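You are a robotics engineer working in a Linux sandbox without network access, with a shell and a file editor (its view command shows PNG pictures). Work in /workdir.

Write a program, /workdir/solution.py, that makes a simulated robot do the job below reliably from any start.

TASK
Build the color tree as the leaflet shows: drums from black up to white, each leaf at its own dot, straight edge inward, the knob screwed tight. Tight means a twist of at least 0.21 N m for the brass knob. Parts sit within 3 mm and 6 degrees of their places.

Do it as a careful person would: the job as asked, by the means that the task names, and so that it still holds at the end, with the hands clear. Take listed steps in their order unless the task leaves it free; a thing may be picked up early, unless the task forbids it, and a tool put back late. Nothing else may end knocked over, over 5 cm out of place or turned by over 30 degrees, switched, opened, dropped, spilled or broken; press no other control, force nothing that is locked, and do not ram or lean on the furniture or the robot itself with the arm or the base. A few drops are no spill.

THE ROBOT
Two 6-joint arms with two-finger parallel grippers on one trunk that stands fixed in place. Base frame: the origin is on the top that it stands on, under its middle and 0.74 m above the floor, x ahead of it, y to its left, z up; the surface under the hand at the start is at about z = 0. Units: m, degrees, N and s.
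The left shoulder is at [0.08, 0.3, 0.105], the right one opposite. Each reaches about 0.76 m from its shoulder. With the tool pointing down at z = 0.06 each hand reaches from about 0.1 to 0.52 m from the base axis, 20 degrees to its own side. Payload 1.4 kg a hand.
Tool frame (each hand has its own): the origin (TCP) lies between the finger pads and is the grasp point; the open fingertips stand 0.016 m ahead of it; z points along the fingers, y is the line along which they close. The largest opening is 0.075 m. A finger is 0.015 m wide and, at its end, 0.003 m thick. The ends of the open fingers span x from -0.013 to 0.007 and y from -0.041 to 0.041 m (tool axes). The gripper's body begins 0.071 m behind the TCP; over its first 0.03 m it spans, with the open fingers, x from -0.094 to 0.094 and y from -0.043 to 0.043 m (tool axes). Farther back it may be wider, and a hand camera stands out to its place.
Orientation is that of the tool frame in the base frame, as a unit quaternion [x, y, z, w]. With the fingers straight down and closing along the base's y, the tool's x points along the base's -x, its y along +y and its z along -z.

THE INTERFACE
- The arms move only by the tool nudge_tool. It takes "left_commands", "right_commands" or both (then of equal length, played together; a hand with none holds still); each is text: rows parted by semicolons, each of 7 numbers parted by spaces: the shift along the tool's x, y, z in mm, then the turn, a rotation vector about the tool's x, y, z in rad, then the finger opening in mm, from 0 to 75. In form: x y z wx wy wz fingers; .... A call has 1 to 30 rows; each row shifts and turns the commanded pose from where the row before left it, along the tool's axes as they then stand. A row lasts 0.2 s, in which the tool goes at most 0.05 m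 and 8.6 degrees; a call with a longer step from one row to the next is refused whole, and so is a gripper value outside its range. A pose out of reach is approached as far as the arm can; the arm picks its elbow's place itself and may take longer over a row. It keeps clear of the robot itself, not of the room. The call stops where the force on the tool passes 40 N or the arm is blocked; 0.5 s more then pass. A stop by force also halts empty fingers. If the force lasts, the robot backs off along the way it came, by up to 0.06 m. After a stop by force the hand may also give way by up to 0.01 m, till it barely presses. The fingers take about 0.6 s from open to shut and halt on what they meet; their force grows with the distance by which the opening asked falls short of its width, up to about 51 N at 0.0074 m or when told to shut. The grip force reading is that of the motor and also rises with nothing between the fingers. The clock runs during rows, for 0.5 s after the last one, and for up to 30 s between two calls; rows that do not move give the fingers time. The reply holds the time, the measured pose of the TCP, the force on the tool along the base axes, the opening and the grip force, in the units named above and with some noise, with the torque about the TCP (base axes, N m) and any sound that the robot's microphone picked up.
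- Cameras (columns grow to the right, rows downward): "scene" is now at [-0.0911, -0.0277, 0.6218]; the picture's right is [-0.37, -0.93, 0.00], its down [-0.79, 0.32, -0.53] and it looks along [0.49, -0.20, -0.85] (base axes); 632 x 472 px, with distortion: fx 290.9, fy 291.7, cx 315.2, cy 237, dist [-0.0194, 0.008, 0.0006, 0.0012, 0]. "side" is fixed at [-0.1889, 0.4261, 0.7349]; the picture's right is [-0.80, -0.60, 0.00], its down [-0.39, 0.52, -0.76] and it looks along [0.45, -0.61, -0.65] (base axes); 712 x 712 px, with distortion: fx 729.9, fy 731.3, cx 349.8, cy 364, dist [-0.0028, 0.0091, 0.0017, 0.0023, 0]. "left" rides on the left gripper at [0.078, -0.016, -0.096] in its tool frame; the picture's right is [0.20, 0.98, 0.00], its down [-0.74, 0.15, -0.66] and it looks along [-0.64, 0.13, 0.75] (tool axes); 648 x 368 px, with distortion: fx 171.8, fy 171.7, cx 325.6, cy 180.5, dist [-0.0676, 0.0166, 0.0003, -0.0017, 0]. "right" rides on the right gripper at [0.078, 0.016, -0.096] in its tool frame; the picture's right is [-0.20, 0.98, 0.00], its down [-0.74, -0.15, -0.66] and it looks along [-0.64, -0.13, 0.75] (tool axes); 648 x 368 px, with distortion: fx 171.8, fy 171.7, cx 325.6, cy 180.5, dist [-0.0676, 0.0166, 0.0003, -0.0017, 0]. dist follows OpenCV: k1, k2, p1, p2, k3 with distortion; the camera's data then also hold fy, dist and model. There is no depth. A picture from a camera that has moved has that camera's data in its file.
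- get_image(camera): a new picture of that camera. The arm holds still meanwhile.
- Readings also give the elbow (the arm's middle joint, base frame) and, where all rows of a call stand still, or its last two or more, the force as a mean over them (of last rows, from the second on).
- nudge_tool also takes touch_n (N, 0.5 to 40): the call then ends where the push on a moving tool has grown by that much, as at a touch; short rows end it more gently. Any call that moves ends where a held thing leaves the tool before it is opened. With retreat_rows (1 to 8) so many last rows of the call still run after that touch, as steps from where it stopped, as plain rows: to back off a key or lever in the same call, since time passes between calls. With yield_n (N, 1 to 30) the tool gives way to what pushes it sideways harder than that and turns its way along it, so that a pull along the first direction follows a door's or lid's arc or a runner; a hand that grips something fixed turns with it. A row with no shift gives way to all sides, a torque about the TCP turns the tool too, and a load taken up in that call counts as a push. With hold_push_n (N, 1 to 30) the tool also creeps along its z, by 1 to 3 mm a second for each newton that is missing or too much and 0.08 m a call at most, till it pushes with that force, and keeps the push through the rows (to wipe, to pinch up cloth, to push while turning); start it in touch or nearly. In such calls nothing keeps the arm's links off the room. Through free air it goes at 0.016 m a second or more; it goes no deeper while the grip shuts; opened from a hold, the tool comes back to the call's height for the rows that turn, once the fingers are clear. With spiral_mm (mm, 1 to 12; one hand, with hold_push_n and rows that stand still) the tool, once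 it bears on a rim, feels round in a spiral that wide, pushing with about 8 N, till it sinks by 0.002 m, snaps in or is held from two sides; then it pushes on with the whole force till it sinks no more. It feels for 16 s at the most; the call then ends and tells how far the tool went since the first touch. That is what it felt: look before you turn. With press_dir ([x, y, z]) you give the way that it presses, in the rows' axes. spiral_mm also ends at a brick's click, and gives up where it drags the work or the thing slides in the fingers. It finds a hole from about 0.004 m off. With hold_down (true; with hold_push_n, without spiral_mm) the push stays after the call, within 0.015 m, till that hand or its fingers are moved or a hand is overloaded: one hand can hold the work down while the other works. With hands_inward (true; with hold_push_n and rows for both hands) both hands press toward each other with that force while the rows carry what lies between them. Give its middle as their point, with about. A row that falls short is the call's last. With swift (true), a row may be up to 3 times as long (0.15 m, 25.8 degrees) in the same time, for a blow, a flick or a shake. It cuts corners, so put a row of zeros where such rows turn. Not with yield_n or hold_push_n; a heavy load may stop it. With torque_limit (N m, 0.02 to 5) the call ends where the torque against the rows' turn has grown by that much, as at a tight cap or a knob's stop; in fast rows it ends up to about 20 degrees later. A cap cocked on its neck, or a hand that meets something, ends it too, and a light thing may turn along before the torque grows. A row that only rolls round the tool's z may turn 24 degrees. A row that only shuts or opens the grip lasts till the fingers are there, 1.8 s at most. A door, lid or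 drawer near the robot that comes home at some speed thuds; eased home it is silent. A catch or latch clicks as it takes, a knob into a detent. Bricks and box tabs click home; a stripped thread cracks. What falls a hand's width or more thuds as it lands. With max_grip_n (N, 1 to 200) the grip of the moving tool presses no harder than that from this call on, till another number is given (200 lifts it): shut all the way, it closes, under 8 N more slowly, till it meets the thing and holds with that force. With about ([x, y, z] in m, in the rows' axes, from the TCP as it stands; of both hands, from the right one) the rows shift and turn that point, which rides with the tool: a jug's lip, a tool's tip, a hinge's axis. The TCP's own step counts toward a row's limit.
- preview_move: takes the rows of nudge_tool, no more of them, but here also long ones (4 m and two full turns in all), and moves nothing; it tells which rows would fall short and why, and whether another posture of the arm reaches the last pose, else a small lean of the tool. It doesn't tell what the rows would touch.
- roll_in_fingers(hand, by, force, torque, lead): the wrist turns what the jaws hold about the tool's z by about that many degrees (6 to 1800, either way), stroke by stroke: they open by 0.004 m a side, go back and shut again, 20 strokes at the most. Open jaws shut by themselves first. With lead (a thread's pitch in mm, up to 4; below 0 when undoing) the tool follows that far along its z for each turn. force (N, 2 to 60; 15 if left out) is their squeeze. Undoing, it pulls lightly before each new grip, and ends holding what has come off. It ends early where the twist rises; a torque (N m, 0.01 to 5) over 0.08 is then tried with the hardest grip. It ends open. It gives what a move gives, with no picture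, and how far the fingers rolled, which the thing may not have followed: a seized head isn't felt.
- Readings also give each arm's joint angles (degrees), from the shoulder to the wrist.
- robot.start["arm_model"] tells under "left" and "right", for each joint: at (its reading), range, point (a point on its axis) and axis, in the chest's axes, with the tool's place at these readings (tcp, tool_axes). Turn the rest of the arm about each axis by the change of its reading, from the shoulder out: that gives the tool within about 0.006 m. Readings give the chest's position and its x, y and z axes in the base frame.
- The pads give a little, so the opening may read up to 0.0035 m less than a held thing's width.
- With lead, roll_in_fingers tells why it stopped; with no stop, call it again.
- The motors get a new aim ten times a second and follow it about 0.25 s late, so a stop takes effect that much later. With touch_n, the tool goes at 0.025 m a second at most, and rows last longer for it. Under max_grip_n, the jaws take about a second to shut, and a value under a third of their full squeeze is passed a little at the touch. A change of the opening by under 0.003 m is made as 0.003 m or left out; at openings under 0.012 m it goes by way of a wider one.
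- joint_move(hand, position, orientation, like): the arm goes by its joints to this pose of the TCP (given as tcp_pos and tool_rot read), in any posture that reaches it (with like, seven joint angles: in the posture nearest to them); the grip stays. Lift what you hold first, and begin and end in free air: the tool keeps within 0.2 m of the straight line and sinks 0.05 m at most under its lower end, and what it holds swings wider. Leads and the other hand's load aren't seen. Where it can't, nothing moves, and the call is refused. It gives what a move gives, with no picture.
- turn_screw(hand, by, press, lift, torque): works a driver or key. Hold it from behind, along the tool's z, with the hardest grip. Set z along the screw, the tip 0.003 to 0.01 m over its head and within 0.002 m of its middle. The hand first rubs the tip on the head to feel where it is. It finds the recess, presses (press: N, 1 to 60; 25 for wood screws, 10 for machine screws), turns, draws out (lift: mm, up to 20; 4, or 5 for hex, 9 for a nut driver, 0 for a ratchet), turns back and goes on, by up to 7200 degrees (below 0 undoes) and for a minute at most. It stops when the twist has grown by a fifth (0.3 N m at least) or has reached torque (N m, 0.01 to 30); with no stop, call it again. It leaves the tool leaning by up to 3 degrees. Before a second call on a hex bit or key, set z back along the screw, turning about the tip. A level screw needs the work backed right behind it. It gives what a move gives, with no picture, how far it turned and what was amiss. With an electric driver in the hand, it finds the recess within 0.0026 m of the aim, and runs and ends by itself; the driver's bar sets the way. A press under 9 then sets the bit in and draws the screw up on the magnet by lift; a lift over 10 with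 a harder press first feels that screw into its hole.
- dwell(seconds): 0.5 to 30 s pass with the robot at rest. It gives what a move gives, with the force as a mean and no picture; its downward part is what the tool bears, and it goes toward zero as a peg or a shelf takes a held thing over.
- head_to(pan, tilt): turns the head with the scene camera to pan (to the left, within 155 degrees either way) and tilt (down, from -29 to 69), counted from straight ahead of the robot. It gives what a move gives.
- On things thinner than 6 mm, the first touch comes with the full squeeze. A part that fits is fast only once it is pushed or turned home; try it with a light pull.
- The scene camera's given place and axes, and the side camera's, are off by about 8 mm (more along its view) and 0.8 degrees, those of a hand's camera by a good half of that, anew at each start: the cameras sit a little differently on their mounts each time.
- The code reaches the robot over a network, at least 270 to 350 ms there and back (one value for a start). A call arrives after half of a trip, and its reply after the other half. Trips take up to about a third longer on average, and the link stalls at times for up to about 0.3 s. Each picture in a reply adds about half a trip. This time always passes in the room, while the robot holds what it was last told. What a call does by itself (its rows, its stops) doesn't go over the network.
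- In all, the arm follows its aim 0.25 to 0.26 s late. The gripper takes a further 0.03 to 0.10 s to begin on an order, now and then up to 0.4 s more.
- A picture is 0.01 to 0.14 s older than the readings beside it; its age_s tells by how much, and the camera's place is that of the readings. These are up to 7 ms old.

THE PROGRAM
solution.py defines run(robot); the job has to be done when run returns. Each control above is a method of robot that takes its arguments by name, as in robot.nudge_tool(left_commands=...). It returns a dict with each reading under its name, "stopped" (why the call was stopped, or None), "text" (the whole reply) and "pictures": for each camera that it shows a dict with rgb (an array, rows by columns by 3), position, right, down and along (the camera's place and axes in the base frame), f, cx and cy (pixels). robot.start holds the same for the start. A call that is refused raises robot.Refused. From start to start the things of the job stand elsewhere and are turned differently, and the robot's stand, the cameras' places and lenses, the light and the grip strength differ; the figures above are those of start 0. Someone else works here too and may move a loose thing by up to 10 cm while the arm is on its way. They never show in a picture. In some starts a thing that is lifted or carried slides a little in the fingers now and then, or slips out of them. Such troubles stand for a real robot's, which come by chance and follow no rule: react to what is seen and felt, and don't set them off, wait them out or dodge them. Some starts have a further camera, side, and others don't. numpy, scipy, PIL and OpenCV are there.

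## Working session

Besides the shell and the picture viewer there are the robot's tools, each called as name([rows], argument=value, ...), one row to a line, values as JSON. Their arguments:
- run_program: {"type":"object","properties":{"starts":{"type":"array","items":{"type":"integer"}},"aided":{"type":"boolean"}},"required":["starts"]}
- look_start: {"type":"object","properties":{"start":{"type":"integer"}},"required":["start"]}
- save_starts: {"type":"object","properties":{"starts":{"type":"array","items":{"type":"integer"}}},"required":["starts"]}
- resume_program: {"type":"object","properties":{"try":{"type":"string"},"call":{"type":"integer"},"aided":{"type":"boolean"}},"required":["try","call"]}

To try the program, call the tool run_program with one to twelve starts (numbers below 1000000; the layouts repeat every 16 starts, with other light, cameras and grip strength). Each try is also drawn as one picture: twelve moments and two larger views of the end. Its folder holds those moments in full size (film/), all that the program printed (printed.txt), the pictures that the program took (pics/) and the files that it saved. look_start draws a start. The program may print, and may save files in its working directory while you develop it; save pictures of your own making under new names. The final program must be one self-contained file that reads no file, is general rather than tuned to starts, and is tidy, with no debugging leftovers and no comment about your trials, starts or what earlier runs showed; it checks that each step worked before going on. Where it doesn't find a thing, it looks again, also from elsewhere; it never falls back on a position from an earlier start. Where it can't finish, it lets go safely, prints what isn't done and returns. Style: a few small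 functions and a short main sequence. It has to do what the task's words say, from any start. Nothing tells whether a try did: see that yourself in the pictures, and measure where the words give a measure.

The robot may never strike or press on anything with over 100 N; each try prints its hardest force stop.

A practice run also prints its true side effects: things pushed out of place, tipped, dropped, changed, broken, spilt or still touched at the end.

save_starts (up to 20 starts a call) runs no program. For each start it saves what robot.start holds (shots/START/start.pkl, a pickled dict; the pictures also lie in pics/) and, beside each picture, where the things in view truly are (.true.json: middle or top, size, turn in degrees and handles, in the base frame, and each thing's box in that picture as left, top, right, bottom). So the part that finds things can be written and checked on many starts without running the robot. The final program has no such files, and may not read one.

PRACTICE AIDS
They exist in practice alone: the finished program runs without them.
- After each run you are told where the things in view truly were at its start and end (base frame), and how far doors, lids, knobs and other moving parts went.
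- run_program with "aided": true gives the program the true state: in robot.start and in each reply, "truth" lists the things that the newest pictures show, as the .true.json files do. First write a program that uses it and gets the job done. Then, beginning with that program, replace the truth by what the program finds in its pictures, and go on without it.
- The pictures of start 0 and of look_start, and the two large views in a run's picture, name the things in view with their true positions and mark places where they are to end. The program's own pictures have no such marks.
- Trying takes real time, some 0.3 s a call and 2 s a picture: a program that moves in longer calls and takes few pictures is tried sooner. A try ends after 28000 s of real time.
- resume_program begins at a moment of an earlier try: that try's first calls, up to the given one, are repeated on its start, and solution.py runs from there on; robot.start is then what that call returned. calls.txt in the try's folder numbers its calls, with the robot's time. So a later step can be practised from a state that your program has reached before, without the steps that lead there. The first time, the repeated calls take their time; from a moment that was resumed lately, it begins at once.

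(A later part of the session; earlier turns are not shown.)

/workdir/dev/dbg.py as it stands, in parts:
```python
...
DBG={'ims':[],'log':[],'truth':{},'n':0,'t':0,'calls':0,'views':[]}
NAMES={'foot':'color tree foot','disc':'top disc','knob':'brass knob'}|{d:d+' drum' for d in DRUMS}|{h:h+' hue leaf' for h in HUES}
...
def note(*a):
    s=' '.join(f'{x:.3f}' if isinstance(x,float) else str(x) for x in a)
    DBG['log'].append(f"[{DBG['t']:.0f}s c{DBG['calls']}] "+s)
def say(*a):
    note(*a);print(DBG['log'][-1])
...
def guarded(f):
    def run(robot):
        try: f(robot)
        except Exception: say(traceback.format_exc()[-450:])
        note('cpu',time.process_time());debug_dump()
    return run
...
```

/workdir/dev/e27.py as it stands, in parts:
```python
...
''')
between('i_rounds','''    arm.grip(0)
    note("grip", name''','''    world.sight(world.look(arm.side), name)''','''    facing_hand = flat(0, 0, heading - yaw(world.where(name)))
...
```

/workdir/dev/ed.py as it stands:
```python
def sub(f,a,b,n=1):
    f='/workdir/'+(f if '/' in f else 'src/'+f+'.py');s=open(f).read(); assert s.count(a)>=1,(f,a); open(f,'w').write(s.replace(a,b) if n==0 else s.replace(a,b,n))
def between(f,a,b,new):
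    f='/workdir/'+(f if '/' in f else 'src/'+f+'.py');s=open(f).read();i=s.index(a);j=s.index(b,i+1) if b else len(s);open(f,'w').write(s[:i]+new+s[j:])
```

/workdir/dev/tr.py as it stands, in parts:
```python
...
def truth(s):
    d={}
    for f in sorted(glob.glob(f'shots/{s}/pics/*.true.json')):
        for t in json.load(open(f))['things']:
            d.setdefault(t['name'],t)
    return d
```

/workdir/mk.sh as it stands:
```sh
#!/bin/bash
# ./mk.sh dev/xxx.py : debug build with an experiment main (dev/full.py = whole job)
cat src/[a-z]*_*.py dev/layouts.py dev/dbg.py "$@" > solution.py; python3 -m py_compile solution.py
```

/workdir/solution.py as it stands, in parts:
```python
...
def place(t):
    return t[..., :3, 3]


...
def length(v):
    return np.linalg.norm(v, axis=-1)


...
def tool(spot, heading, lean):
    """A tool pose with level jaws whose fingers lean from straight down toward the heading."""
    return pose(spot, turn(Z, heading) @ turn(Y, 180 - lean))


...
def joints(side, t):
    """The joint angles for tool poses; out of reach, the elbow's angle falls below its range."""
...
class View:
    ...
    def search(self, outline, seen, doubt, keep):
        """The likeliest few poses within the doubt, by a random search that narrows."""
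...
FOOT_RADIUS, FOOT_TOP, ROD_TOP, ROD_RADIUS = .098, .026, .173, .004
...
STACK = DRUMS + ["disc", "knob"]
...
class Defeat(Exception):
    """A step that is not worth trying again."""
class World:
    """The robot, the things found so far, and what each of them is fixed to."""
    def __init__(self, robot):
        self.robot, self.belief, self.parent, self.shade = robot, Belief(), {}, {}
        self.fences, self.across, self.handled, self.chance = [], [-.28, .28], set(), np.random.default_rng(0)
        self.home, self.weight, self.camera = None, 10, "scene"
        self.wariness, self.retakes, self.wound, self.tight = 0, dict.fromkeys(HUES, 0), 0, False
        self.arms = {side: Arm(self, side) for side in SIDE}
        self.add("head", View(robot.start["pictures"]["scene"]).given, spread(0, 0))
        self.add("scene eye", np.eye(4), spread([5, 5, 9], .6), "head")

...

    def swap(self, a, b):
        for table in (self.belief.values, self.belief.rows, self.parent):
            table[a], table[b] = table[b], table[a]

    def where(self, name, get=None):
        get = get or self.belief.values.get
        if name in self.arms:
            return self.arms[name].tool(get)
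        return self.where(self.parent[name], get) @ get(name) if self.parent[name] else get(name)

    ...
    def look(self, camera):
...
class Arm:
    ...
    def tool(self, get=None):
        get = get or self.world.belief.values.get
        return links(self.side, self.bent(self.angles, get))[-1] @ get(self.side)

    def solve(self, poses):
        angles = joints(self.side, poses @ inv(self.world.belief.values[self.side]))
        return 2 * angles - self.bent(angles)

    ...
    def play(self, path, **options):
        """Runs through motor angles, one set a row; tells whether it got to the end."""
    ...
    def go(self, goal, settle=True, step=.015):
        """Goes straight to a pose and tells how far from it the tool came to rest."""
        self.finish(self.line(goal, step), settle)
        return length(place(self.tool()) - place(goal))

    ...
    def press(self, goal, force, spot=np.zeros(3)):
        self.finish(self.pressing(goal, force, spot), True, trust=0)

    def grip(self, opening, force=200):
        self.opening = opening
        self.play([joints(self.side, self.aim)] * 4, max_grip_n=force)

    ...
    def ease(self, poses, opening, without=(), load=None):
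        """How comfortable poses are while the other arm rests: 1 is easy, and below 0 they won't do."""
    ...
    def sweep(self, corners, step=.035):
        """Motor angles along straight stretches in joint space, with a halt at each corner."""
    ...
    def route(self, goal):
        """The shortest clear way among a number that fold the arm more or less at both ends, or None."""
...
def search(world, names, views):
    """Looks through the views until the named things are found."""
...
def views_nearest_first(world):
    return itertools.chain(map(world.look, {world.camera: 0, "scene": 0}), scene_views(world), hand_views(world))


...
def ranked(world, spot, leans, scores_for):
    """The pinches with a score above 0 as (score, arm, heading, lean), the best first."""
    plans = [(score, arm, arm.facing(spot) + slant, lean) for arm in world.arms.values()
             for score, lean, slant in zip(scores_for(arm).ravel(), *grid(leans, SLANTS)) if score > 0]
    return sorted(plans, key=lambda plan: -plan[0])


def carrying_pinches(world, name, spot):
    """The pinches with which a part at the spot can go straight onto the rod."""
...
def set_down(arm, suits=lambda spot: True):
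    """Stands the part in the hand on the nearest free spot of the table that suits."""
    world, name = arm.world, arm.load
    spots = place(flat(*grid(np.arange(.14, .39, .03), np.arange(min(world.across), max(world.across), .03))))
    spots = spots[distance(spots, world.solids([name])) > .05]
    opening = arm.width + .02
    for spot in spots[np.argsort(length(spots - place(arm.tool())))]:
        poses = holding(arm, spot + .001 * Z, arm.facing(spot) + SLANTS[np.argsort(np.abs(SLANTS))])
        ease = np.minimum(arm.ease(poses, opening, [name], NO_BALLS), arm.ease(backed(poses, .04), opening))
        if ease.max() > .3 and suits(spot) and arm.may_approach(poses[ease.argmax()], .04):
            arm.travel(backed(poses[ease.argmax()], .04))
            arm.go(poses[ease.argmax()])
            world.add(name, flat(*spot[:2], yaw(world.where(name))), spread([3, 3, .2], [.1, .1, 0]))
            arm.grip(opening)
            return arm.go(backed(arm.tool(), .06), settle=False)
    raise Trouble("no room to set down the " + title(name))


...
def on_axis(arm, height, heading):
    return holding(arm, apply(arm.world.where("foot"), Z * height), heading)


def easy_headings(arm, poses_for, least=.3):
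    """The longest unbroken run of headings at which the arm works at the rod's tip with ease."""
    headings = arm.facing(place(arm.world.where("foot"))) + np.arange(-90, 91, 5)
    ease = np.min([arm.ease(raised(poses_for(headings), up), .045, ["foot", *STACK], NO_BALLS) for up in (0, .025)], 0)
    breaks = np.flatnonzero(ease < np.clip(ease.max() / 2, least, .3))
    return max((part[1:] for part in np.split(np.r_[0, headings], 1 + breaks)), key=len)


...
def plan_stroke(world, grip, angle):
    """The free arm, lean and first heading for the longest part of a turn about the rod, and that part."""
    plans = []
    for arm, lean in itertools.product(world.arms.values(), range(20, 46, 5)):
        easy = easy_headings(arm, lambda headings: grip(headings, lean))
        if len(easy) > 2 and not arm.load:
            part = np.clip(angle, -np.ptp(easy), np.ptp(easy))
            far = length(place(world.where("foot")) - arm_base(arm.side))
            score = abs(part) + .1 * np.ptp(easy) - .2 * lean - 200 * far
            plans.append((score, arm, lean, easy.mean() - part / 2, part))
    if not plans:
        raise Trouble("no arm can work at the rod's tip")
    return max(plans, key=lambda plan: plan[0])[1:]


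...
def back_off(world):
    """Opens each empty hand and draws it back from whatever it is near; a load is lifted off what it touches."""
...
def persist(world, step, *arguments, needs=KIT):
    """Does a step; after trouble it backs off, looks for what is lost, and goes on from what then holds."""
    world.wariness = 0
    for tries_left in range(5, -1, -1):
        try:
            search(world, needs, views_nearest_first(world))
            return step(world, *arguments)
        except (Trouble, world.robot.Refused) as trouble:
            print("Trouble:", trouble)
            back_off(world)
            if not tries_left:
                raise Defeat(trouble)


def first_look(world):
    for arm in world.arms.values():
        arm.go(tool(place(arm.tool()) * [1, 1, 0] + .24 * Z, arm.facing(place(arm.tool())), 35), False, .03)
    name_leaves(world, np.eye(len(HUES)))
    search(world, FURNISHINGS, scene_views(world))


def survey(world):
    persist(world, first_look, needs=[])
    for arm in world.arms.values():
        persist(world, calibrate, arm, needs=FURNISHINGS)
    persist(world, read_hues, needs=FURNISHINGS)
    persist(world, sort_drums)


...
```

```bash
cd /workdir/dev && python3 - <<'E'
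from ed import *
sub('i_rounds','''            arm.go(poses[ease.argmax()])
''','''            arm.press(poses[ease.argmax()], 0 * Z)
''')
sub('i_rounds','''    return sorted(plans, key=lambda plan: -plan[0])


def carrying''','''    return sorted(plans, key=lambda plan: world.whim() - plan[0])


def carrying''')
sub('i_rounds','spots[np.argsort(length(spots - place(arm.tool())))]','spots[np.argsort(length(spots - place(arm.tool())) + .2 * world.whim(len(spots)))]')
sub('i_rounds','score = abs(part) + .1 * np.ptp(easy) - .2 * lean - 200 * far','score = abs(part) + .1 * np.ptp(easy) - .2 * lean - 200 * far + 30 * world.whim()')
sub('f_world','''        self.home, self.weight, self.camera = None, 10, "scene"
''','''        self.home, self.weight, self.camera, self.troubles = None, 10, "scene", 0
''')
sub('f_world','''    def swap(self''','''    def whim(self, count=None):
        """Chance scores that grow as a step keeps failing, so that it is then tried in other ways."""
        return .2 * max(self.troubles - 1, 0) * self.chance.uniform(size=count)

    def swap(self''')
between('z_main','    world.wariness = 0\n','def first_look','''    world.wariness = world.troubles = 0
    while True:
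        try:
            search(world, needs, views_nearest_first(world))
            return step(world, *arguments)
        except (Trouble, world.robot.Refused) as trouble:
            note("TROUBLE", str(trouble)[:90])  #DBG
            print("Trouble:", trouble)
            back_off(world)
            world.troubles += 1
            if world.troubles == 8:
                raise Defeat(trouble)


''')
E
cat > drop2.py <<'E'
_right_way_up=right_way_up;DROPS={}
def right_way_up(world,name):
    arm=_right_way_up(world,name)
    if DROPS.get(name): return arm
    DROPS[name]=1;u=world.chance.uniform
    hs=easy_headings(arm,lambda h:on_axis(arm,ROD_TOP,h),-.1)
    share=max(0,u(-.4,.9))
    if len(hs) and share:
        c=arm.route(arm.solve(on_axis(arm,ROD_TOP+.025,hs.mean())))
        if c is not None:
            p=arm.sweep(c);arm.play(p[:max(1,int(share*len(p)))])
    say('DROP',name,round(share,2),(place(world.where(name))*1000).round())
    arm.grip(.075);arm.opening=0
    try: arm.play([joints(arm.side,arm.aim)]*6)
    finally: say('  fell',world.look('scene').truth.get(NAMES[name]))
    return arm
def run(robot):
    world=World(robot);world.chance=np.random.default_rng(int(abs(robot.start['left_tcp_pos'][0])*1e4))
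    survey(world);world.handled|=set()
    for name in STACK:
        try: persist(world,stack,name);say('OK',name)
        except Defeat as d:
            say('FAIL',name,d,DBG['truth'].get(NAMES[name]));break
run=guarded(run)
E
cd ..; ./mk.sh dev/drop2.py; grep -n "run=guarded" solution.py; awk 'length>120 && !/#DBG/{print FILENAME": "FNR}' src/*.py; timeout 200 python3 dev/smoke.py 3 2>&1 | tail -4 | cut -c1-200
```

```text
2271:run=guarded(run)
[1595s c657] tighten right 25 94.959 -90.000
[2016s c805] tight 2163.388 0.000
The colour tree is built.
layout 3 robot time 2022 cpu 67
```

run_program(starts=[136,137,138,139,140,141], aided=true)

```text
start 136: the program ran to its end; ended at 272 s after 89 calls; force stops 0; side effects: none; picture: runs/036_start136/film.png
truly, at the start (base frame, m): color tree foot middle [0.253, -0.093, 0.087], turned 5.0 degrees; black drum middle [0.226, -0.294, 0.016], turned -97.0 degrees; dark grey drum middle [0.134, 0.123, 0.014], turned -153.0 degrees; light grey drum middle [0.197, -0.416, 0.016], turned 57.0 degrees; white drum middle [0.175, 0.056, 0.015], turned -156.0 degrees; green hue leaf middle [0.496, 0.23, 0.075], turned -19.0 degrees; red hue leaf middle [0.481, 0.186, 0.076], turned -19.0 degrees; purple hue leaf middle [0.466, 0.143, 0.076], turned -19.0 degrees; yellow hue leaf middle [0.452, 0.099, 0.075], turned -19.0 degrees; blue hue leaf middle [0.447, -0.296, 0.076], turned -18.0 degrees; pink hue leaf middle [0.433, -0.34, 0.075], turned -18.0 degrees; orange hue leaf middle [0.419, -0.384, 0.075], turned -18.0 degrees; teal hue leaf middle [0.395, -0.424, 0.075], turned -18.0 degrees; top disc middle [0.188, 0.318, 0.007], turned -63.0 degrees; brass knob middle [0.229, -0.48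, 0.009], turned 23.0 degrees; leaf holder middle [0.454, 0.171, 0.012], turned -109.0 degrees
truly, at the end (base frame, m): color tree foot middle [0.253, -0.093, 0.087], turned 5.0 degrees; black drum middle [0.224, -0.229, 0.019], turned -7.0 degrees; dark grey drum middle [0.134, 0.123, 0.014], turned -153.0 degrees; light grey drum middle [0.197, -0.416, 0.016], turned 57.0 degrees; white drum middle [0.175, 0.056, 0.015], turned -156.0 degrees; green hue leaf middle [0.496, 0.23, 0.075], turned -19.0 degrees; red hue leaf middle [0.481, 0.186, 0.076], turned -19.0 degrees; purple hue leaf middle [0.466, 0.143, 0.076], turned -19.0 degrees; yellow hue leaf middle [0.452, 0.099, 0.075], turned -19.0 degrees; blue hue leaf middle [0.447, -0.296, 0.076], turned -18.0 degrees; pink hue leaf middle [0.433, -0.34, 0.075], turned -18.0 degrees; orange hue leaf middle [0.419, -0.384, 0.075], turned -18.0 degrees; teal hue leaf middle [0.395, -0.424, 0.075], turned -18.0 degrees; top disc middle [0.188, 0.318, 0.007], turned -63.0 degrees; brass knob middle [0.229, -0.48, 0.009], turned 23.0 degrees; set square middle [0.069, 0.719, 0.187], turned 104.0 degrees
[135s c45] DROP black 0.040 [ 225. -263.   55.]
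[140s c48]   fell [0.224, -0.229, 0.019, -7.0, 90]
Trouble: the black drum slipped out of the fingers
[271s c83] FAIL black cannot find the black drum [0.224, -0.229, 0.019, -7.0, 90]

start 137: the program ran to its end; ended at 553 s after 216 calls; force stops 0; side effects: none; picture: runs/036_start137/film.png
truly, at the start (base frame, m): color tree foot middle [0.361, -0.081, 0.087], turned -97.0 degrees; black drum middle [0.247, -0.236, 0.016], turned 155.0 degrees; dark grey drum middle [0.251, 0.134, 0.014], turned -21.0 degrees; light grey drum middle [0.165, -0.258, 0.016], turned 30.0 degrees; white drum middle [0.154, -0.007, 0.015], turned 98.0 degrees; green hue leaf middle [0.378, 0.256, 0.075], turned 2.0 degrees; red hue leaf middle [0.379, 0.21, 0.076], turned 2.0 degrees; purple hue leaf middle [0.38, 0.165, 0.076], turned 2.0 degrees; yellow hue leaf middle [0.382, 0.119, 0.075], turned 2.0 degrees; blue hue leaf middle [0.326, -0.318, 0.076], turned 19.0 degrees; pink hue leaf middle [0.341, -0.361, 0.075], turned 19.0 degrees; orange hue leaf middle [0.356, -0.404, 0.075], turned 19.0 degrees; teal hue leaf middle [0.361, -0.451, 0.075], turned 19.0 degrees; top disc middle [0.169, 0.158, 0.007], turned -101.0 degrees; brass knob middle [0.189, -0.458, 0.009], turned -159.0 degrees; leaf holder middle [0.359, 0.187, 0.012], turned -88.0 degrees
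truly, at the end (base frame, m): color tree foot middle [0.361, -0.081, 0.087], turned -97.0 degrees; black drum middle [0.361, -0.081, 0.042], turned -146.0 degrees; dark grey drum middle [0.361, -0.082, 0.071], turned -58.0 degrees; light grey drum middle [0.161, -0.043, 0.019], turned -97.0 degrees; white drum middle [0.147, 0.002, 0.015], turned 105.0 degrees; green hue leaf middle [0.378, 0.256, 0.075], turned 2.0 degrees; red hue leaf middle [0.379, 0.21, 0.076], turned 2.0 degrees; purple hue leaf middle [0.38, 0.165, 0.076], turned 2.0 degrees; yellow hue leaf middle [0.382, 0.119, 0.075], turned 2.0 degrees; blue hue leaf middle [0.326, -0.318, 0.076], turned 19.0 degrees; pink hue leaf middle [0.341, -0.361, 0.075], turned 19.0 degrees; orange hue leaf middle [0.356, -0.404, 0.075], turned 19.0 degrees; teal hue leaf middle [0.361, -0.451, 0.075], turned 19.0 degrees; top disc middle [0.16, 0.161, 0.007], turned -98.0 degrees; brass knob middle [0.189, -0.458, 0.009], turned -159.0 degrees; set square middle [0.069, 0.719, 0.187], turned 104.0 degrees
[141s c48] DROP black 0.080 [ 249. -218.   69.]
[146s c51]   fell None
Trouble: the black drum slipped out of the fingers
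[190s c72] OK black
[208s c82] DROP dark grey 0.070 [220. 140.  36.]
[213s c85]   fell [0.213, 0.147, 0.014, -7.0, 0]
Trouble: the dark grey drum slipped out of the fingers
[264s c107] OK dark grey
[289s c118] DROP light grey 0.600 [266. -98. 231.]
[290s c119]   ! left ['heard: thud'] None
[293s c121]   fell [0.161, -0.043, 0.019, -97.0, 90]
Trouble: the light grey drum slipped out of the fingers
Trouble: the light grey drum is not where it was
Trouble: the light grey drum is not where it was
Trouble: the light grey drum is not where it was
[552s c199] FAIL light grey cannot find the light grey drum [0.161, -0.043, 0.019, -97.0, 90]

start 138: the program ran to its end; ended at 268 s after 105 calls; force stops 0; side effects: none; picture: runs/036_start138/film.png
truly, at the start (base frame, m): color tree foot middle [0.24, -0.192, 0.087], turned -89.0 degrees; black drum middle [0.187, -0.469, 0.016], turned 73.0 degrees; dark grey drum middle [0.182, 0.069, 0.014], turned -104.0 degrees; light grey drum middle [0.255, -0.528, 0.016], turned -169.0 degrees; white drum middle [0.104, -0.016, 0.015], turned 113.0 degrees; green hue leaf middle [0.333, 0.138, 0.075], turned -11.0 degrees; red hue leaf middle [0.324, 0.093, 0.076], turned -11.0 degrees; purple hue leaf middle [0.315, 0.048, 0.076], turned -11.0 degrees; yellow hue leaf middle [0.306, 0.003, 0.075], turned -11.0 degrees; blue hue leaf middle [0.404, -0.348, 0.076], turned 1.0 degrees; pink hue leaf middle [0.405, -0.394, 0.075], turned 1.0 degrees; orange hue leaf middle [0.405, -0.44, 0.075], turned 1.0 degrees; teal hue leaf middle [0.396, -0.487, 0.075], turned 1.0 degrees; top disc middle [0.107, 0.163, 0.007], turned -59.0 degrees; brass knob middle [0.386, -0.561, 0.009], turned -95.0 degrees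; leaf holder middle [0.299, 0.075, 0.012], turned -101.0 degrees
truly, at the end (base frame, m): color tree foot middle [0.24, -0.192, 0.087], turned -89.0 degrees; black drum middle [0.24, -0.192, 0.042], turned 123.0 degrees; dark grey drum middle [0.349, -0.089, 0.019], turned 48.0 degrees; light grey drum middle [0.255, -0.528, 0.016], turned -169.0 degrees; white drum middle [0.104, -0.016, 0.015], turned 113.0 degrees; green hue leaf middle [0.333, 0.138, 0.075], turned -11.0 degrees; red hue leaf middle [0.324, 0.093, 0.076], turned -11.0 degrees; purple hue leaf middle [0.315, 0.048, 0.076], turned -11.0 degrees; yellow hue leaf middle [0.307, 0.009, 0.075], turned -11.0 degrees; blue hue leaf middle [0.404, -0.348, 0.076], turned 1.0 degrees; pink hue leaf middle [0.405, -0.394, 0.075], turned 1.0 degrees; orange hue leaf middle [0.405, -0.44, 0.075], turned 1.0 degrees; teal hue leaf middle [0.396, -0.487, 0.075], turned 1.0 degrees; top disc middle [0.107, 0.163, 0.007], turned -59.0 degrees; brass knob middle [0.386, -0.561, 0.009], turned -95.0 degrees; leaf holder middle [0.384, -0.418, 0.012], turned -89.0 degrees
[143s c46] DROP black 0.430 [ 288. -350.  161.]
[145s c47]   ! right ['heard: thud'] None
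[148s c49]   fell [0.311, -0.355, 0.016, 101.0, 0]
Trouble: the black drum slipped out of the fingers
[191s c69] OK black
[213s c79] DROP dark grey 0.610 [261. -83. 198.]
[215s c80]   ! right ['heard: thud'] None
[218s c82]   fell [0.349, -0.089, 0.019, 48.0, 90]
Trouble: the dark grey drum slipped out of the fingers
Trouble: no arm reaches the dark grey drum
Trouble: no arm reaches the dark grey drum
Trouble: no arm reaches the dark grey drum
Trouble: no arm reaches the dark grey drum
Trouble: no arm reaches the dark grey drum
Trouble: no arm reaches the dark grey drum
Trouble: no arm reaches the dark grey drum
[268s c97] FAIL dark grey no arm reaches the dark grey drum [0.349, -0.089, 0.019, 48.0, 90]

start 139: the program ran to its end; ended at 551 s after 228 calls; force stops 6, the hardest at 50 N; side effects: none; picture: runs/036_start139/film.png
truly, at the start (base frame, m): color tree foot middle [0.378, -0.003, 0.087], turned 93.0 degrees; black drum middle [0.194, -0.059, 0.016], turned 69.0 degrees; dark grey drum middle [0.292, 0.279, 0.014], turned 94.0 degrees; light grey drum middle [0.319, -0.239, 0.016], turned 0.0 degrees; white drum middle [0.218, 0.191, 0.015], turned 28.0 degrees; green hue leaf middle [0.411, 0.29, 0.075], turned 0.0 degrees; red hue leaf middle [0.41, 0.245, 0.076], turned -1.0 degrees; purple hue leaf middle [0.411, 0.198, 0.076], turned 0.0 degrees; yellow hue leaf middle [0.41, 0.152, 0.075], turned 0.0 degrees; blue hue leaf middle [0.447, -0.176, 0.076], turned 12.0 degrees; pink hue leaf middle [0.457, -0.22, 0.075], turned 12.0 degrees; orange hue leaf middle [0.467, -0.27, 0.075], turned 12.0 degrees; teal hue leaf middle [0.466, -0.312, 0.075], turned 12.0 degrees; top disc middle [0.191, 0.32, 0.007], turned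 -102.0 degrees; brass knob middle [0.355, -0.404, 0.009], turned -149.0 degrees; leaf holder middle [0.441, -0.247, 0.012], turned -78.0 degrees
truly, at the end (base frame, m): color tree foot middle [0.321, -0.011, 0.087], turned 93.0 degrees; black drum middle [0.34, -0.048, 0.042], turned 86.0 degrees; dark grey drum middle [0.24, 0.322, 0.019], turned 51.0 degrees; light grey drum middle [0.321, -0.011, 0.071], turned 44.0 degrees; white drum middle [0.321, -0.012, 0.041], turned -37.0 degrees; green hue leaf middle [0.411, 0.29, 0.075], turned 0.0 degrees; red hue leaf middle [0.411, 0.244, 0.076], turned -1.0 degrees; purple hue leaf middle [0.411, 0.198, 0.076], turned 0.0 degrees; yellow hue leaf middle [0.41, 0.152, 0.075], turned 0.0 degrees; blue hue leaf middle [0.447, -0.176, 0.076], turned 12.0 degrees; pink hue leaf middle [0.457, -0.22, 0.075], turned 12.0 degrees; orange hue leaf middle [0.468, -0.27, 0.075], turned 12.0 degrees; teal hue leaf middle [0.466, -0.312, 0.075], turned 12.0 degrees; top disc middle [0.191, 0.32, 0.007], turned -102.0 degrees; brass knob middle [0.355, -0.404, 0.009], turned -149.0 degrees; leaf holder middle [0.441, -0.247, 0.012], turned -78.0 degrees
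Trouble: the first holder is not where it was
Trouble: the second holder is not where it was
Trouble: the black drum is not where it was
[182s c61] DROP black 0.770 [327. -45. 223.]
[184s c62]   ! right ['heard: thud'] None
[186s c64]   fell [0.34, -0.048, 0.042, 86.0, 0]
Trouble: the black drum slipped out of the fingers
[265s c96] OK black
Trouble: the dark grey drum is not where it was
[310s c112] DROP dark grey 0 [276. 297.  42.]
[315s c115]   fell [0.24, 0.322, 0.019, 51.0, 90]
Trouble: the dark grey drum slipped out of the fingers
[404s c149] OK dark grey
Trouble: the light grey drum is not where it was
Trouble: the light grey drum is not where it was
[538s c193]   ! right [] stopped in row 9 (right hand): the force on the tool passed its limit 
Trouble: the right arm was stopped
[540s c194]   ! right [] stopped in row 6 (right hand): the force on the tool passed its limit 
Trouble: the right arm was stopped
[543s c195]   ! right [] stopped in row 7 (right hand): the force on the tool passed its limit 
Trouble: the right arm was stopped
[546s c196]   ! right [] stopped in row 7 (right hand): the force on the tool passed its limit 
Trouble: the right arm was stopped
[548s c197]   ! right [] stopped in row 6 (right hand): the force on the tool passed its limit 
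Trouble: the right arm was stopped
[550s c198]   ! right [] stopped in row 6 (right hand): the force on the tool passed its limit 
Trouble: the right arm was stopped
[550s c198] FAIL light grey the right arm was stopped [0.321, -0.011, 0.071, 44.0, 0]

start 140: the program ran to its end; ended at 356 s after 133 calls; force stops 0; side effects: none; picture: runs/036_start140/film.png
truly, at the start (base frame, m): color tree foot middle [0.255, -0.187, 0.087], turned 114.0 degrees; black drum middle [0.22, -0.381, 0.016], turned 137.0 degrees; dark grey drum middle [0.165, -0.007, 0.014], turned -36.0 degrees; light grey drum middle [0.122, -0.436, 0.016], turned 3.0 degrees; white drum middle [0.256, -0.008, 0.015], turned -97.0 degrees; green hue leaf middle [0.386, 0.161, 0.075], turned 6.0 degrees; red hue leaf middle [0.39, 0.115, 0.076], turned 6.0 degrees; purple hue leaf middle [0.395, 0.069, 0.076], turned 6.0 degrees; yellow hue leaf middle [0.4, 0.023, 0.075], turned 6.0 degrees; blue hue leaf middle [0.405, -0.393, 0.076], turned -2.0 degrees; pink hue leaf middle [0.404, -0.439, 0.075], turned -2.0 degrees; orange hue leaf middle [0.402, -0.485, 0.075], turned -2.0 degrees; teal hue leaf middle [0.39, -0.53, 0.075], turned -2.0 degrees; top disc middle [0.126, 0.159, 0.007], turned 91.0 degrees; brass knob middle [0.249, -0.59, 0.009], turned 11.0 degrees; leaf holder middle [0.372, 0.09, 0.012], turned -84.0 degrees
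truly, at the end (base frame, m): color tree foot middle [0.255, -0.187, 0.087], turned 114.0 degrees; black drum middle [0.256, -0.187, 0.042], turned 168.0 degrees; dark grey drum middle [0.223, -0.072, 0.019], turned 41.0 degrees; light grey drum middle [0.122, -0.436, 0.016], turned 3.0 degrees; white drum middle [0.256, -0.008, 0.015], turned -97.0 degrees; green hue leaf middle [0.386, 0.161, 0.075], turned 6.0 degrees; red hue leaf middle [0.39, 0.115, 0.076], turned 6.0 degrees; purple hue leaf middle [0.395, 0.069, 0.076], turned 6.0 degrees; yellow hue leaf middle [0.4, 0.023, 0.075], turned 6.0 degrees; blue hue leaf middle [0.405, -0.393, 0.076], turned -2.0 degrees; pink hue leaf middle [0.404, -0.439, 0.075], turned -2.0 degrees; orange hue leaf middle [0.402, -0.485, 0.075], turned -2.0 degrees; teal hue leaf middle [0.39, -0.53, 0.075], turned -2.0 degrees; top disc middle [0.126, 0.159, 0.007], turned 91.0 degrees; brass knob middle [0.249, -0.59, 0.009], turned 11.0 degrees; set square middle [0.069, 0.619, 0.187], turned 104.0 degrees
Trouble: the foot is not where it was
Trouble: the black drum is not where it was
[156s c52] DROP black 0.130 [ 204. -427.   61.]
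[160s c55]   fell [0.181, -0.433, 0.016, 148.0, 0]
Trouble: the black drum slipped out of the fingers
[198s c71] missed rod black [  0.1   0.7 170.7]
[219s c81] OK black
[242s c92] DROP dark grey 0.250 [198. -45.  83.]
[247s c95]   fell [0.223, -0.072, 0.019, 41.0, 90]
Trouble: the dark grey drum slipped out of the fingers
[355s c124] FAIL dark grey cannot find the dark grey drum [0.223, -0.072, 0.019, 41.0, 90]

start 141: the program ran to its end; ended at 317 s after 108 calls; force stops 0; side effects: none; picture: runs/036_start141/film.png
truly, at the start (base frame, m): color tree foot middle [0.182, -0.054, 0.087], turned 88.0 degrees; black drum middle [0.14, -0.201, 0.016], turned 10.0 degrees; dark grey drum middle [0.09, 0.118, 0.014], turned -12.0 degrees; light grey drum middle [0.313, -0.323, 0.016], turned -56.0 degrees; white drum middle [0.294, 0.139, 0.015], turned -149.0 degrees; green hue leaf middle [0.453, 0.122, 0.075], turned 4.0 degrees; red hue leaf middle [0.457, 0.076, 0.076], turned 4.0 degrees; purple hue leaf middle [0.46, 0.031, 0.076], turned 4.0 degrees; yellow hue leaf middle [0.464, -0.015, 0.075], turned 4.0 degrees; blue hue leaf middle [0.445, -0.191, 0.076], turned 18.0 degrees; pink hue leaf middle [0.46, -0.234, 0.075], turned 18.0 degrees; orange hue leaf middle [0.475, -0.278, 0.075], turned 18.0 degrees; teal hue leaf middle [0.479, -0.325, 0.075], turned 18.0 degrees; top disc middle [0.26, 0.271, 0.007], turned 12.0 degrees; leaf holder middle [0.447, -0.263, 0.012], turned -72.0 degrees; leaf holder middle [0.437, 0.052, 0.012], turned -86.0 degrees
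truly, at the end (base frame, m): color tree foot middle [0.182, -0.054, 0.087], turned 88.0 degrees; black drum middle [0.238, -0.116, 0.045], turned 72.0 degrees; dark grey drum middle [0.09, 0.118, 0.014], turned -12.0 degrees; light grey drum middle [0.313, -0.323, 0.016], turned -56.0 degrees; white drum middle [0.294, 0.139, 0.015], turned -149.0 degrees; green hue leaf middle [0.453, 0.122, 0.075], turned 4.0 degrees; red hue leaf middle [0.457, 0.076, 0.076], turned 4.0 degrees; purple hue leaf middle [0.46, 0.031, 0.076], turned 4.0 degrees; yellow hue leaf middle [0.464, -0.015, 0.075], turned 4.0 degrees; blue hue leaf middle [0.445, -0.191, 0.076], turned 18.0 degrees; pink hue leaf middle [0.46, -0.234, 0.075], turned 18.0 degrees; orange hue leaf middle [0.475, -0.278, 0.075], turned 18.0 degrees; teal hue leaf middle [0.479, -0.325, 0.075], turned 18.0 degrees; top disc middle [0.26, 0.271, 0.007], turned 12.0 degrees; brass knob middle [0.181, -0.43, 0.009], turned -30.0 degrees; set square middle [0.069, 0.719, 0.187], turned 104.0 degrees
[119s c36] aside black ('right', 1, np.int64(0))
[182s c63] DROP black 0.520 [196. -99. 234.]
[184s c64]   ! left ['heard: thud'] None
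[187s c66]   fell [0.238, -0.116, 0.045, 72.0, 92]
Trouble: the black drum slipped out of the fingers
[316s c100] FAIL black cannot find the black drum [0.238, -0.116, 0.045, 72.0, 92]
```

```bash
cd /workdir
for r in 023 024 025 026 027 028 029 030 032 033 034; do n=$(ls -d runs/${r}_* 2>/dev/null | wc -l); echo "$r n=$n: $(grep -h -i "slipped" runs/${r}_*/printed.txt 2>/dev/null | sed 's/.*the \(.*\) slipped.*/\1/' | sort | uniq -c | tr '\n' ';' | tr -s ' ')"; done; grep -v "^\[[0-9]*s c[0-9]*\]      \|barred" runs/036_start139/log.txt | cut -c1-170 | sed -n '1,175p' | grep -v "fit #.* \(left\|right\) 0" | head -150
```

```text
023 n=10: 
024 n=1: 
025 n=12:  1 disc; 3 knob;
026 n=11:  1 purple leaf; 1 teal leaf;
027 n=3: 
028 n=4: 
029 n=4: 
030 n=12:  1 disc; 1 knob;
032 n=12:  1 disc; 1 light grey drum;
033 n=4: 
034 n=8: 
[10s c5]   find foot 0.38 next -9.00 [373.6  13.7   0. ] 93.000
[10s c5]   fit #0 1 s foot 0.61/176  inn [-0.8 -3.7 -2.2  0.2 -0.9  1.6]  vs truth [-0.7 16.1 -2.7] [ 0.2 -0.9  1.2] tilt 0
[10s c5]   find leaflet 0.36 next 0.08 [519. 100.   0.] 0.000
[10s c5]   fit #1 1 s leaflet 0.28/39  inn [ 0.4  0.3 -0.   0.   0.  -0. ] 
[10s c5]   find first holder 0.25 next 0.18 [ 443.3 -237.3    0. ] 12.000
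[10s c5]   fit #2 1 s first holder 0.45/53  inn [ 1.2  0.5 -0.3  0.  -0.   0.6] 
[10s c5]   find second holder 0.18 next -0.12 [384. 228.   0.] 0.000
[10s c5]   fit #3 1 s second holder 0.38/57  inn [ 3.7 -0.2  0.1  0.   0.   0.3] 
[10s c5]   find disc 0.21 next -0.35 [189. 322.   0.] -131.000
[10s c5]   fit #4 1 s disc 0.56/60  inn [-1.9 -0.4 -0.2  0.  -0.  -0. ]  vs truth [-1.   3.7 -0.2]  tilt 0
[10s c5]   find knob 0.29 next -0.38 [ 360. -392.    0.] 139.000
[10s c5]   fit #5 1 s knob 0.48/50  inn [-0.2 -0.8 -0.3 -0.  -0.   0. ]  vs truth [ 5.7 12.5 -0.3]  tilt 0
[10s c5]   find black 0.36 next 0.33 [198. -53.   0.] 170.000
[10s c5]   fit #6 1 s black 0.52/68  inn [-0.4  0.2 -0.6 -0.   0.1 -0. ]  vs truth [ 4.4  5.8 -1.1]  tilt 0
[10s c5]   find dark grey 0.35 next 0.34 [ 327. -230.    0.] 151.000
[10s c5]   fit #7 1 s dark grey 0.48/66  inn [1.5 1.6 0.1 0.  0.  0. ]  vs truth [  32.9 -509.7    0.1]  tilt 0
[10s c5]   find light grey 0.33 next 0.25 [216. 196.   0.] -147.000
[10s c5]   fit #8 1 s light grey 0.52/68  inn [-0.7  1.  -0.6  0.   0.1  0. ]  vs truth [-101.9  434.5   -0.6]  tilt 0
[10s c5]   find white 0.26 next -0.13 [288. 283.   0.] -143.000
[10s c5]   fit #9 1 s white 0.48/66  inn [-2.6 -0.3 -0.5  0.   0.  -0. ]  vs truth [71.9 93.8 -1. ]  tilt 0
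[25s c7]   fit #11 2 l foot 0.47/168  inn [-16.4  62.4  -1.4   3.1   1.2   0.8]  vs truth [-3.3 -3.9 -1.9] [3.1 1.2 2. ] tilt 0
[25s c7] expect foot 0.475
[25s c7] dots -29.282
[31s c9]   fit #13 3 l foot 0.37/176  inn [-8.  13.3 -9.   1.6 -0.1  0.6]  vs truth [25.2  4.6 -9.5] [ 1.6 -0.1  2.3] tilt 0
[31s c9] expect foot 0.370
[31s c9] dots -25.026
[36s c11]   fit #15 4 l foot 0.40/176  inn [-2.6  2.2  4.4  0.1  0.8  0.2]  vs truth [20.2 13.8  3.9] [0.1 0.8 2.5] tilt 0
[36s c11] expect foot 0.400
[36s c11] dots -24.303
[44s c13]   fit #17 5 l foot 0.37/129  inn [-1.5  2.1  0.3 -0.   0.2 -0.2]  vs truth [17.7 14.5 -0.2] [0.1 0.2 2.2] tilt 0
[44s c13] expect foot 0.366
[44s c13] dots -19.459
[50s c15]   fit #19 6 l foot 0.50/149  inn [ 3.   0.3 -5.8  0.  -0.2 -0.1]  vs truth [18.5 18.2 -6.3] [ 0.2 -0.2  2.2] tilt 0
[50s c15] expect foot 0.499
[50s c15] dots -20.582
[60s c18]   fit #21 7 r foot 0.47/163  inn [-14.8  24.3  -2.8   1.2  -0.3  -1.9]  vs truth [-5.  -0.8 -3.2] [ 1.4 -0.1  0.6] tilt 0
[60s c18] expect foot 0.467
[60s c18] dots -24.772
[67s c20]   fit #23 8 r foot 0.42/176  inn [  7.5  13.6 -18.9   1.8  -0.2  -0.6]  vs truth [ -1.1  18.1 -19.3] [ 2.1 -0.   1.1] tilt 0
[67s c20] expect foot 0.423
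[67s c20] dots -26.134
[77s c23]   fit #25 9 r foot 0.46/157  inn [-1.1  0.6 -3.7 -0.1  0.4  0.1]  vs truth [ 3.1  0.4 -4.1] [0.2 0.5 0.2] tilt 0
[77s c23] expect foot 0.463
[77s c23] dots -12.984
[84s c25]   fit #27 10 r foot 0.30/176  inn [ 2.3  1.   1.  -0.  -0.2 -0.1]  vs truth [2.2 3.7 0.6] [ 0.3 -0.1 -0.1] tilt 0
[84s c25] expect foot 0.304
[84s c25] dots -21.624
[90s c27]   fit #29 11 r foot 0.46/145  inn [ 0.1 -0.5 -0.9 -0.1 -0.2 -0. ]  vs truth [ 2.9  0.9 -1.3] [ 0.3 -0.1 -0.1] tilt 0
[90s c27] expect foot 0.455
[90s c27] dots -24.830
[103s c31]   fit #30 13 r first holder 0.11/56 BAD inn [-0.3  0.2 -0.4  0.   0.   0.1] 
[103s c31] TROUBLE the first holder is not where it was
[103s c32]   find first holder 0.30 next -0.08 [ 443.3 -245.3    0. ] 12.000
[103s c32]   fit #31 14 r first holder 0.52/58  inn [-1.1 -0.5 -0.7 -0.1  0.1  0.9] 
[115s c36]   fit #32 16 r first holder 0.26/56  inn [-3.4 -1.2 -1.  -0.2 -0.   0.3] 
[123s c39]   fit #33 17 l second holder 0.08/50 BAD inn [ 1.   0.1  0.6 -0.1 -0.  -0. ] 
[123s c39] TROUBLE the second holder is not where it was
[123s c40]   find second holder 0.28 next 0.02 [388. 228.   0.] 0.000
[123s c40]   fit #34 18 l second holder 0.28/58  inn [-2.5  1.  -0.4  0.1 -0.  -0.3] 
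[136s c44]   fit #35 20 r first holder 0.29/58  inn [-0.6 -0.5 -0.5 -0.   0.1 -0.1] 
[145s c47]   fit #36 21 l second holder 0.27/54  inn [-0.6 -0.3 -0.3  0.   0.1  0.3] 
[145s c47] votes [[ 47.   0.   1.  84.  38.  10.  30.  81.]
 [ 33.   0.   0.   0.   0.  93.  83.  64.]
 [ 78.   2.   1.   0.   1.  10.  72. 151.]
 [ 12.  18. 150.  37.   0.   0.   6.  19.]
 [ 66.  82.   9.   7.   0.   4.  30.  78.]
 [ 13.   0.   1.   3.   0.  48.  78.  30.]
 [ 45.   2.   0.   2. 121.  28.  32.  56.]
 [164.   1.   0.   0.   0.   4.  15. 100.]]
[145s c47] carry black 1.950 left 40 -97.305
[153s c49] twin black 0.026 0.037
[153s c49]   fit #37 22 l black 0.03/67 BAD inn [-0.9 -0.7 -0.3 -0.  -0.   0. ]  vs truth [-50.6  -6.2  -0.8]  tilt 0
[153s c49] expect black 0.027
[153s c49] TROUBLE the black drum is not where it was
[153s c50]   find black 0.02 next -0.24 [198. -65.   0.] 105.000
[153s c50]   fit #38 23 l black 0.53/65  inn [ 0.8  2.4  1.4  0.1  0.1 -0. ]  vs truth [ 1.5 -5.8  0.9]  tilt 0
[159s c51] carry black 1.925 right 40 30.030
[166s c53] twin black 0.441 0.264
[166s c53]   fit #39 24 r black 0.46/67  inn [ 9.2 -4.1  2.  -0.1  0.1  0. ]  vs truth [3.1 4.  1.6]  tilt 0
[166s c53] expect black 0.462
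[170s c55] twin black 0.451 0.315
[170s c55]   fit #40 25 r black 0.46/67  inn [ 0.4 -1.   0.4  0.   0.1  0. ]  vs truth [ 2.9  3.2 -0. ]  tilt 0
[170s c55] expect black 0.457
[174s c57]   fit #41 26 r black 0.49/67  inn [ 0.5  0.5 -0.  -0.  -0.  -0. ]  vs truth [ 2.2  3.5 -0.4]  tilt 0
[174s c57] expect black 0.486
[176s c58] hold black 0.036
[176s c59]   fit #42 27 r black 0.43/43  inn [-0.4  0.1 -0.2  0.  -0.  -0. ]  vs truth [ 0.7  3.7 -0.3]  tilt 0
[182s c61] DROP black 0.770 [327. -45. 223.]
[184s c62]   ! right ['heard: thud'] None
[186s c64]   fell [0.34, -0.048, 0.042, 86.0, 0]
[186s c64] TROUBLE the black drum slipped out of the fingers
[186s c65]   find black nothing
[194s c68]   find black nothing
[202s c71]   find black nothing
[212s c74]   find black nothing
[224s c77]   find black 0.42 next 0.22 [216. 196.   0.] 144.000
[224s c77]   fit #43 33 l black 0.34/66  inn [-1.3 -0.  -1.2 -0.   0.1  0. ]  vs truth [-122.9  243.3  -27.7]  tilt 0
[224s c77] carry black 1.514 left 25 16.281
[229s c79] twin black 0.384 0.506
[229s c79]   fit #44 34 l black 0.44/56  inn [-1.   2.  -1.5  0.  -0.1  0. ]  vs truth [-123.5  241.1  -28. ]  tilt 0
[229s c79] expect black 0.438
[233s c81] twin black 0.389 0.504
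[233s c81]   fit #45 35 l black 0.40/54  inn [-0.4  0.7 -1.4  0.1 -0.1  0. ]  vs truth [-123.7  240.4  -28. ]  tilt 0
[233s c81] expect black 0.403
[237s c83]   fit #46 36 l black 0.39/52  inn [-0.6  0.2 -1.2  0.1 -0.1  0. ]  vs truth [-123.5  239.8  -27.8]  tilt 0
[237s c83] expect black 0.391
[239s c84] hold black 0.036
[239s c85]   fit #47 37 l black 0.46/30  inn [-0.5  0.2 -0.3 -0.   0.3 -0. ]  vs truth [-124.4  240.3  -26.7]  tilt 0
[247s c88]   fit #48 38 l foot 0.44/128  inn [ 1.8  1.  -0.1  0.1 -0.1  0. ]  vs truth [-0.3  2.4 -0.5] [ 0.5 -0.1 -0.1] tilt 0
[247s c88] expect foot 0.444
[247s c88] dots -14.466
[247s c88]   fit #49 38 l black 0.35/42  inn [ 3.8  0.3 -0.8  0.   2.8 -0. ]  vs truth [-13.8  34.8 168.7]  tilt 0
[251s c90]   fit #50 39 l foot 0.40/134  inn [ 0.2 -0.2 -0.2  0.1  0.1  0. ]  vs truth [ 1.   1.  -0.6] [ 0.5  0.1 -0.1] tilt 0
[251s c90] expect foot 0.397
[251s c90] dots -16.673
[251s c90]   fit #51 39 l black 0.39/42  inn [ 0.4  0.3 -0.1 -0.   0.9 -0. ]  vs truth [-18.4  37.6 152.2]  tilt 0
[258s c92] onto black [   0.5    0.1  163.8    0.2   -0.7 -142.7]
[261s c93] low black [316.  -3. 117.]
[265s c96]   fit #52 40 l black 0.43/61  inn [ 0.4 -0.1 -1.   0.   0.  -0. ]  vs truth [-17.8  38.2  -1.5]  tilt 0
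[265s c96] OK black
[271s c97] carry dark grey 1.950 right 40 92.577
[281s c100] twin dark grey 0.128 0.166
[281s c100]   fit #53 41 r dark grey 0.17/65 BAD inn [-9.1  4.9  1.9 -0.1  0.2 -0.2]  vs truth [-42.2  -5.7   1.9]  tilt 0
[281s c100] expect dark grey 0.171
[281s c100] TROUBLE the dark grey drum is not where it was
[281s c101]   find dark grey 0.44 next 0.19 [291. 286.   0.] -107.000
[281s c101]   fit #54 42 r dark grey 0.58/64  inn [ 0.8  0.   0.4 -0.1  0.2  0. ]  vs truth [-1.2  6.3  0.4]  tilt 0
[292s c103] carry dark grey 1.900 left 40 -43.701
[297s c105] twin dark grey 0.343 0.292
[297s c105]   fit #55 43 l dark grey 0.30/65  inn [ 1.8  1.3 -2.  -0.1  0.1 -0. ]  vs truth [-0.6  4.  -2. ]  tilt 0
[297s c105] expect dark grey 0.305
[302s c107] twin dark grey 0.433 0.286
[302s c107]   fit #56 44 l dark grey 0.43/65  inn [ 2.   2.2 -1.5 -0.1 -0.  -0. ]  vs truth [ 0.7  2.  -1.5]  tilt 0
[302s c107] expect dark grey 0.426
[305s c109]   fit #57 45 l dark grey 0.33/65  inn [-0.6  0.6 -1.1 -0.  -0.  -0. ]  vs truth [ 1.3  2.9 -1.1]  tilt 0
[305s c109] expect dark grey 0.329
[308s c110] hold dark grey 0.036
[308s c111]   fit #58 46 l dark grey 0.30/42  inn [ 0.3  0.3 -1.1 -0.1  0.1 -0. ]  vs truth [ 1.5  2.4 -0.9]  tilt 0
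[310s c112] DROP dark grey 0 [276. 297.  42.]
[315s c115]   fell [0.24, 0.322, 0.019, 51.0, 90]
[315s c115] TROUBLE the dark grey drum slipped out of the fingers
[315s c116]   find dark grey nothing
[320s c118]   find dark grey nothing
[329s c121]   find dark grey nothing
[339s c124]   find dark grey nothing
[351s c127]   find dark grey -0.09 next -0.10 [ 463.5 -504.7   19. ] 105.000
[361s c130]   find dark grey 0.34 next -0.39 [ 318. -239.    0.] -171.000
[361s c130]   fit #59 53 r dark grey 0.53/55  inn [-0.3  1.7  0.1  0.   0.   0. ]  vs truth [  78.6 -562.6   -4.9]  tilt 90
[361s c130] carry dark grey 1.794 right 30 2.954
[368s c132] twin dark grey 0.403 0.493
```

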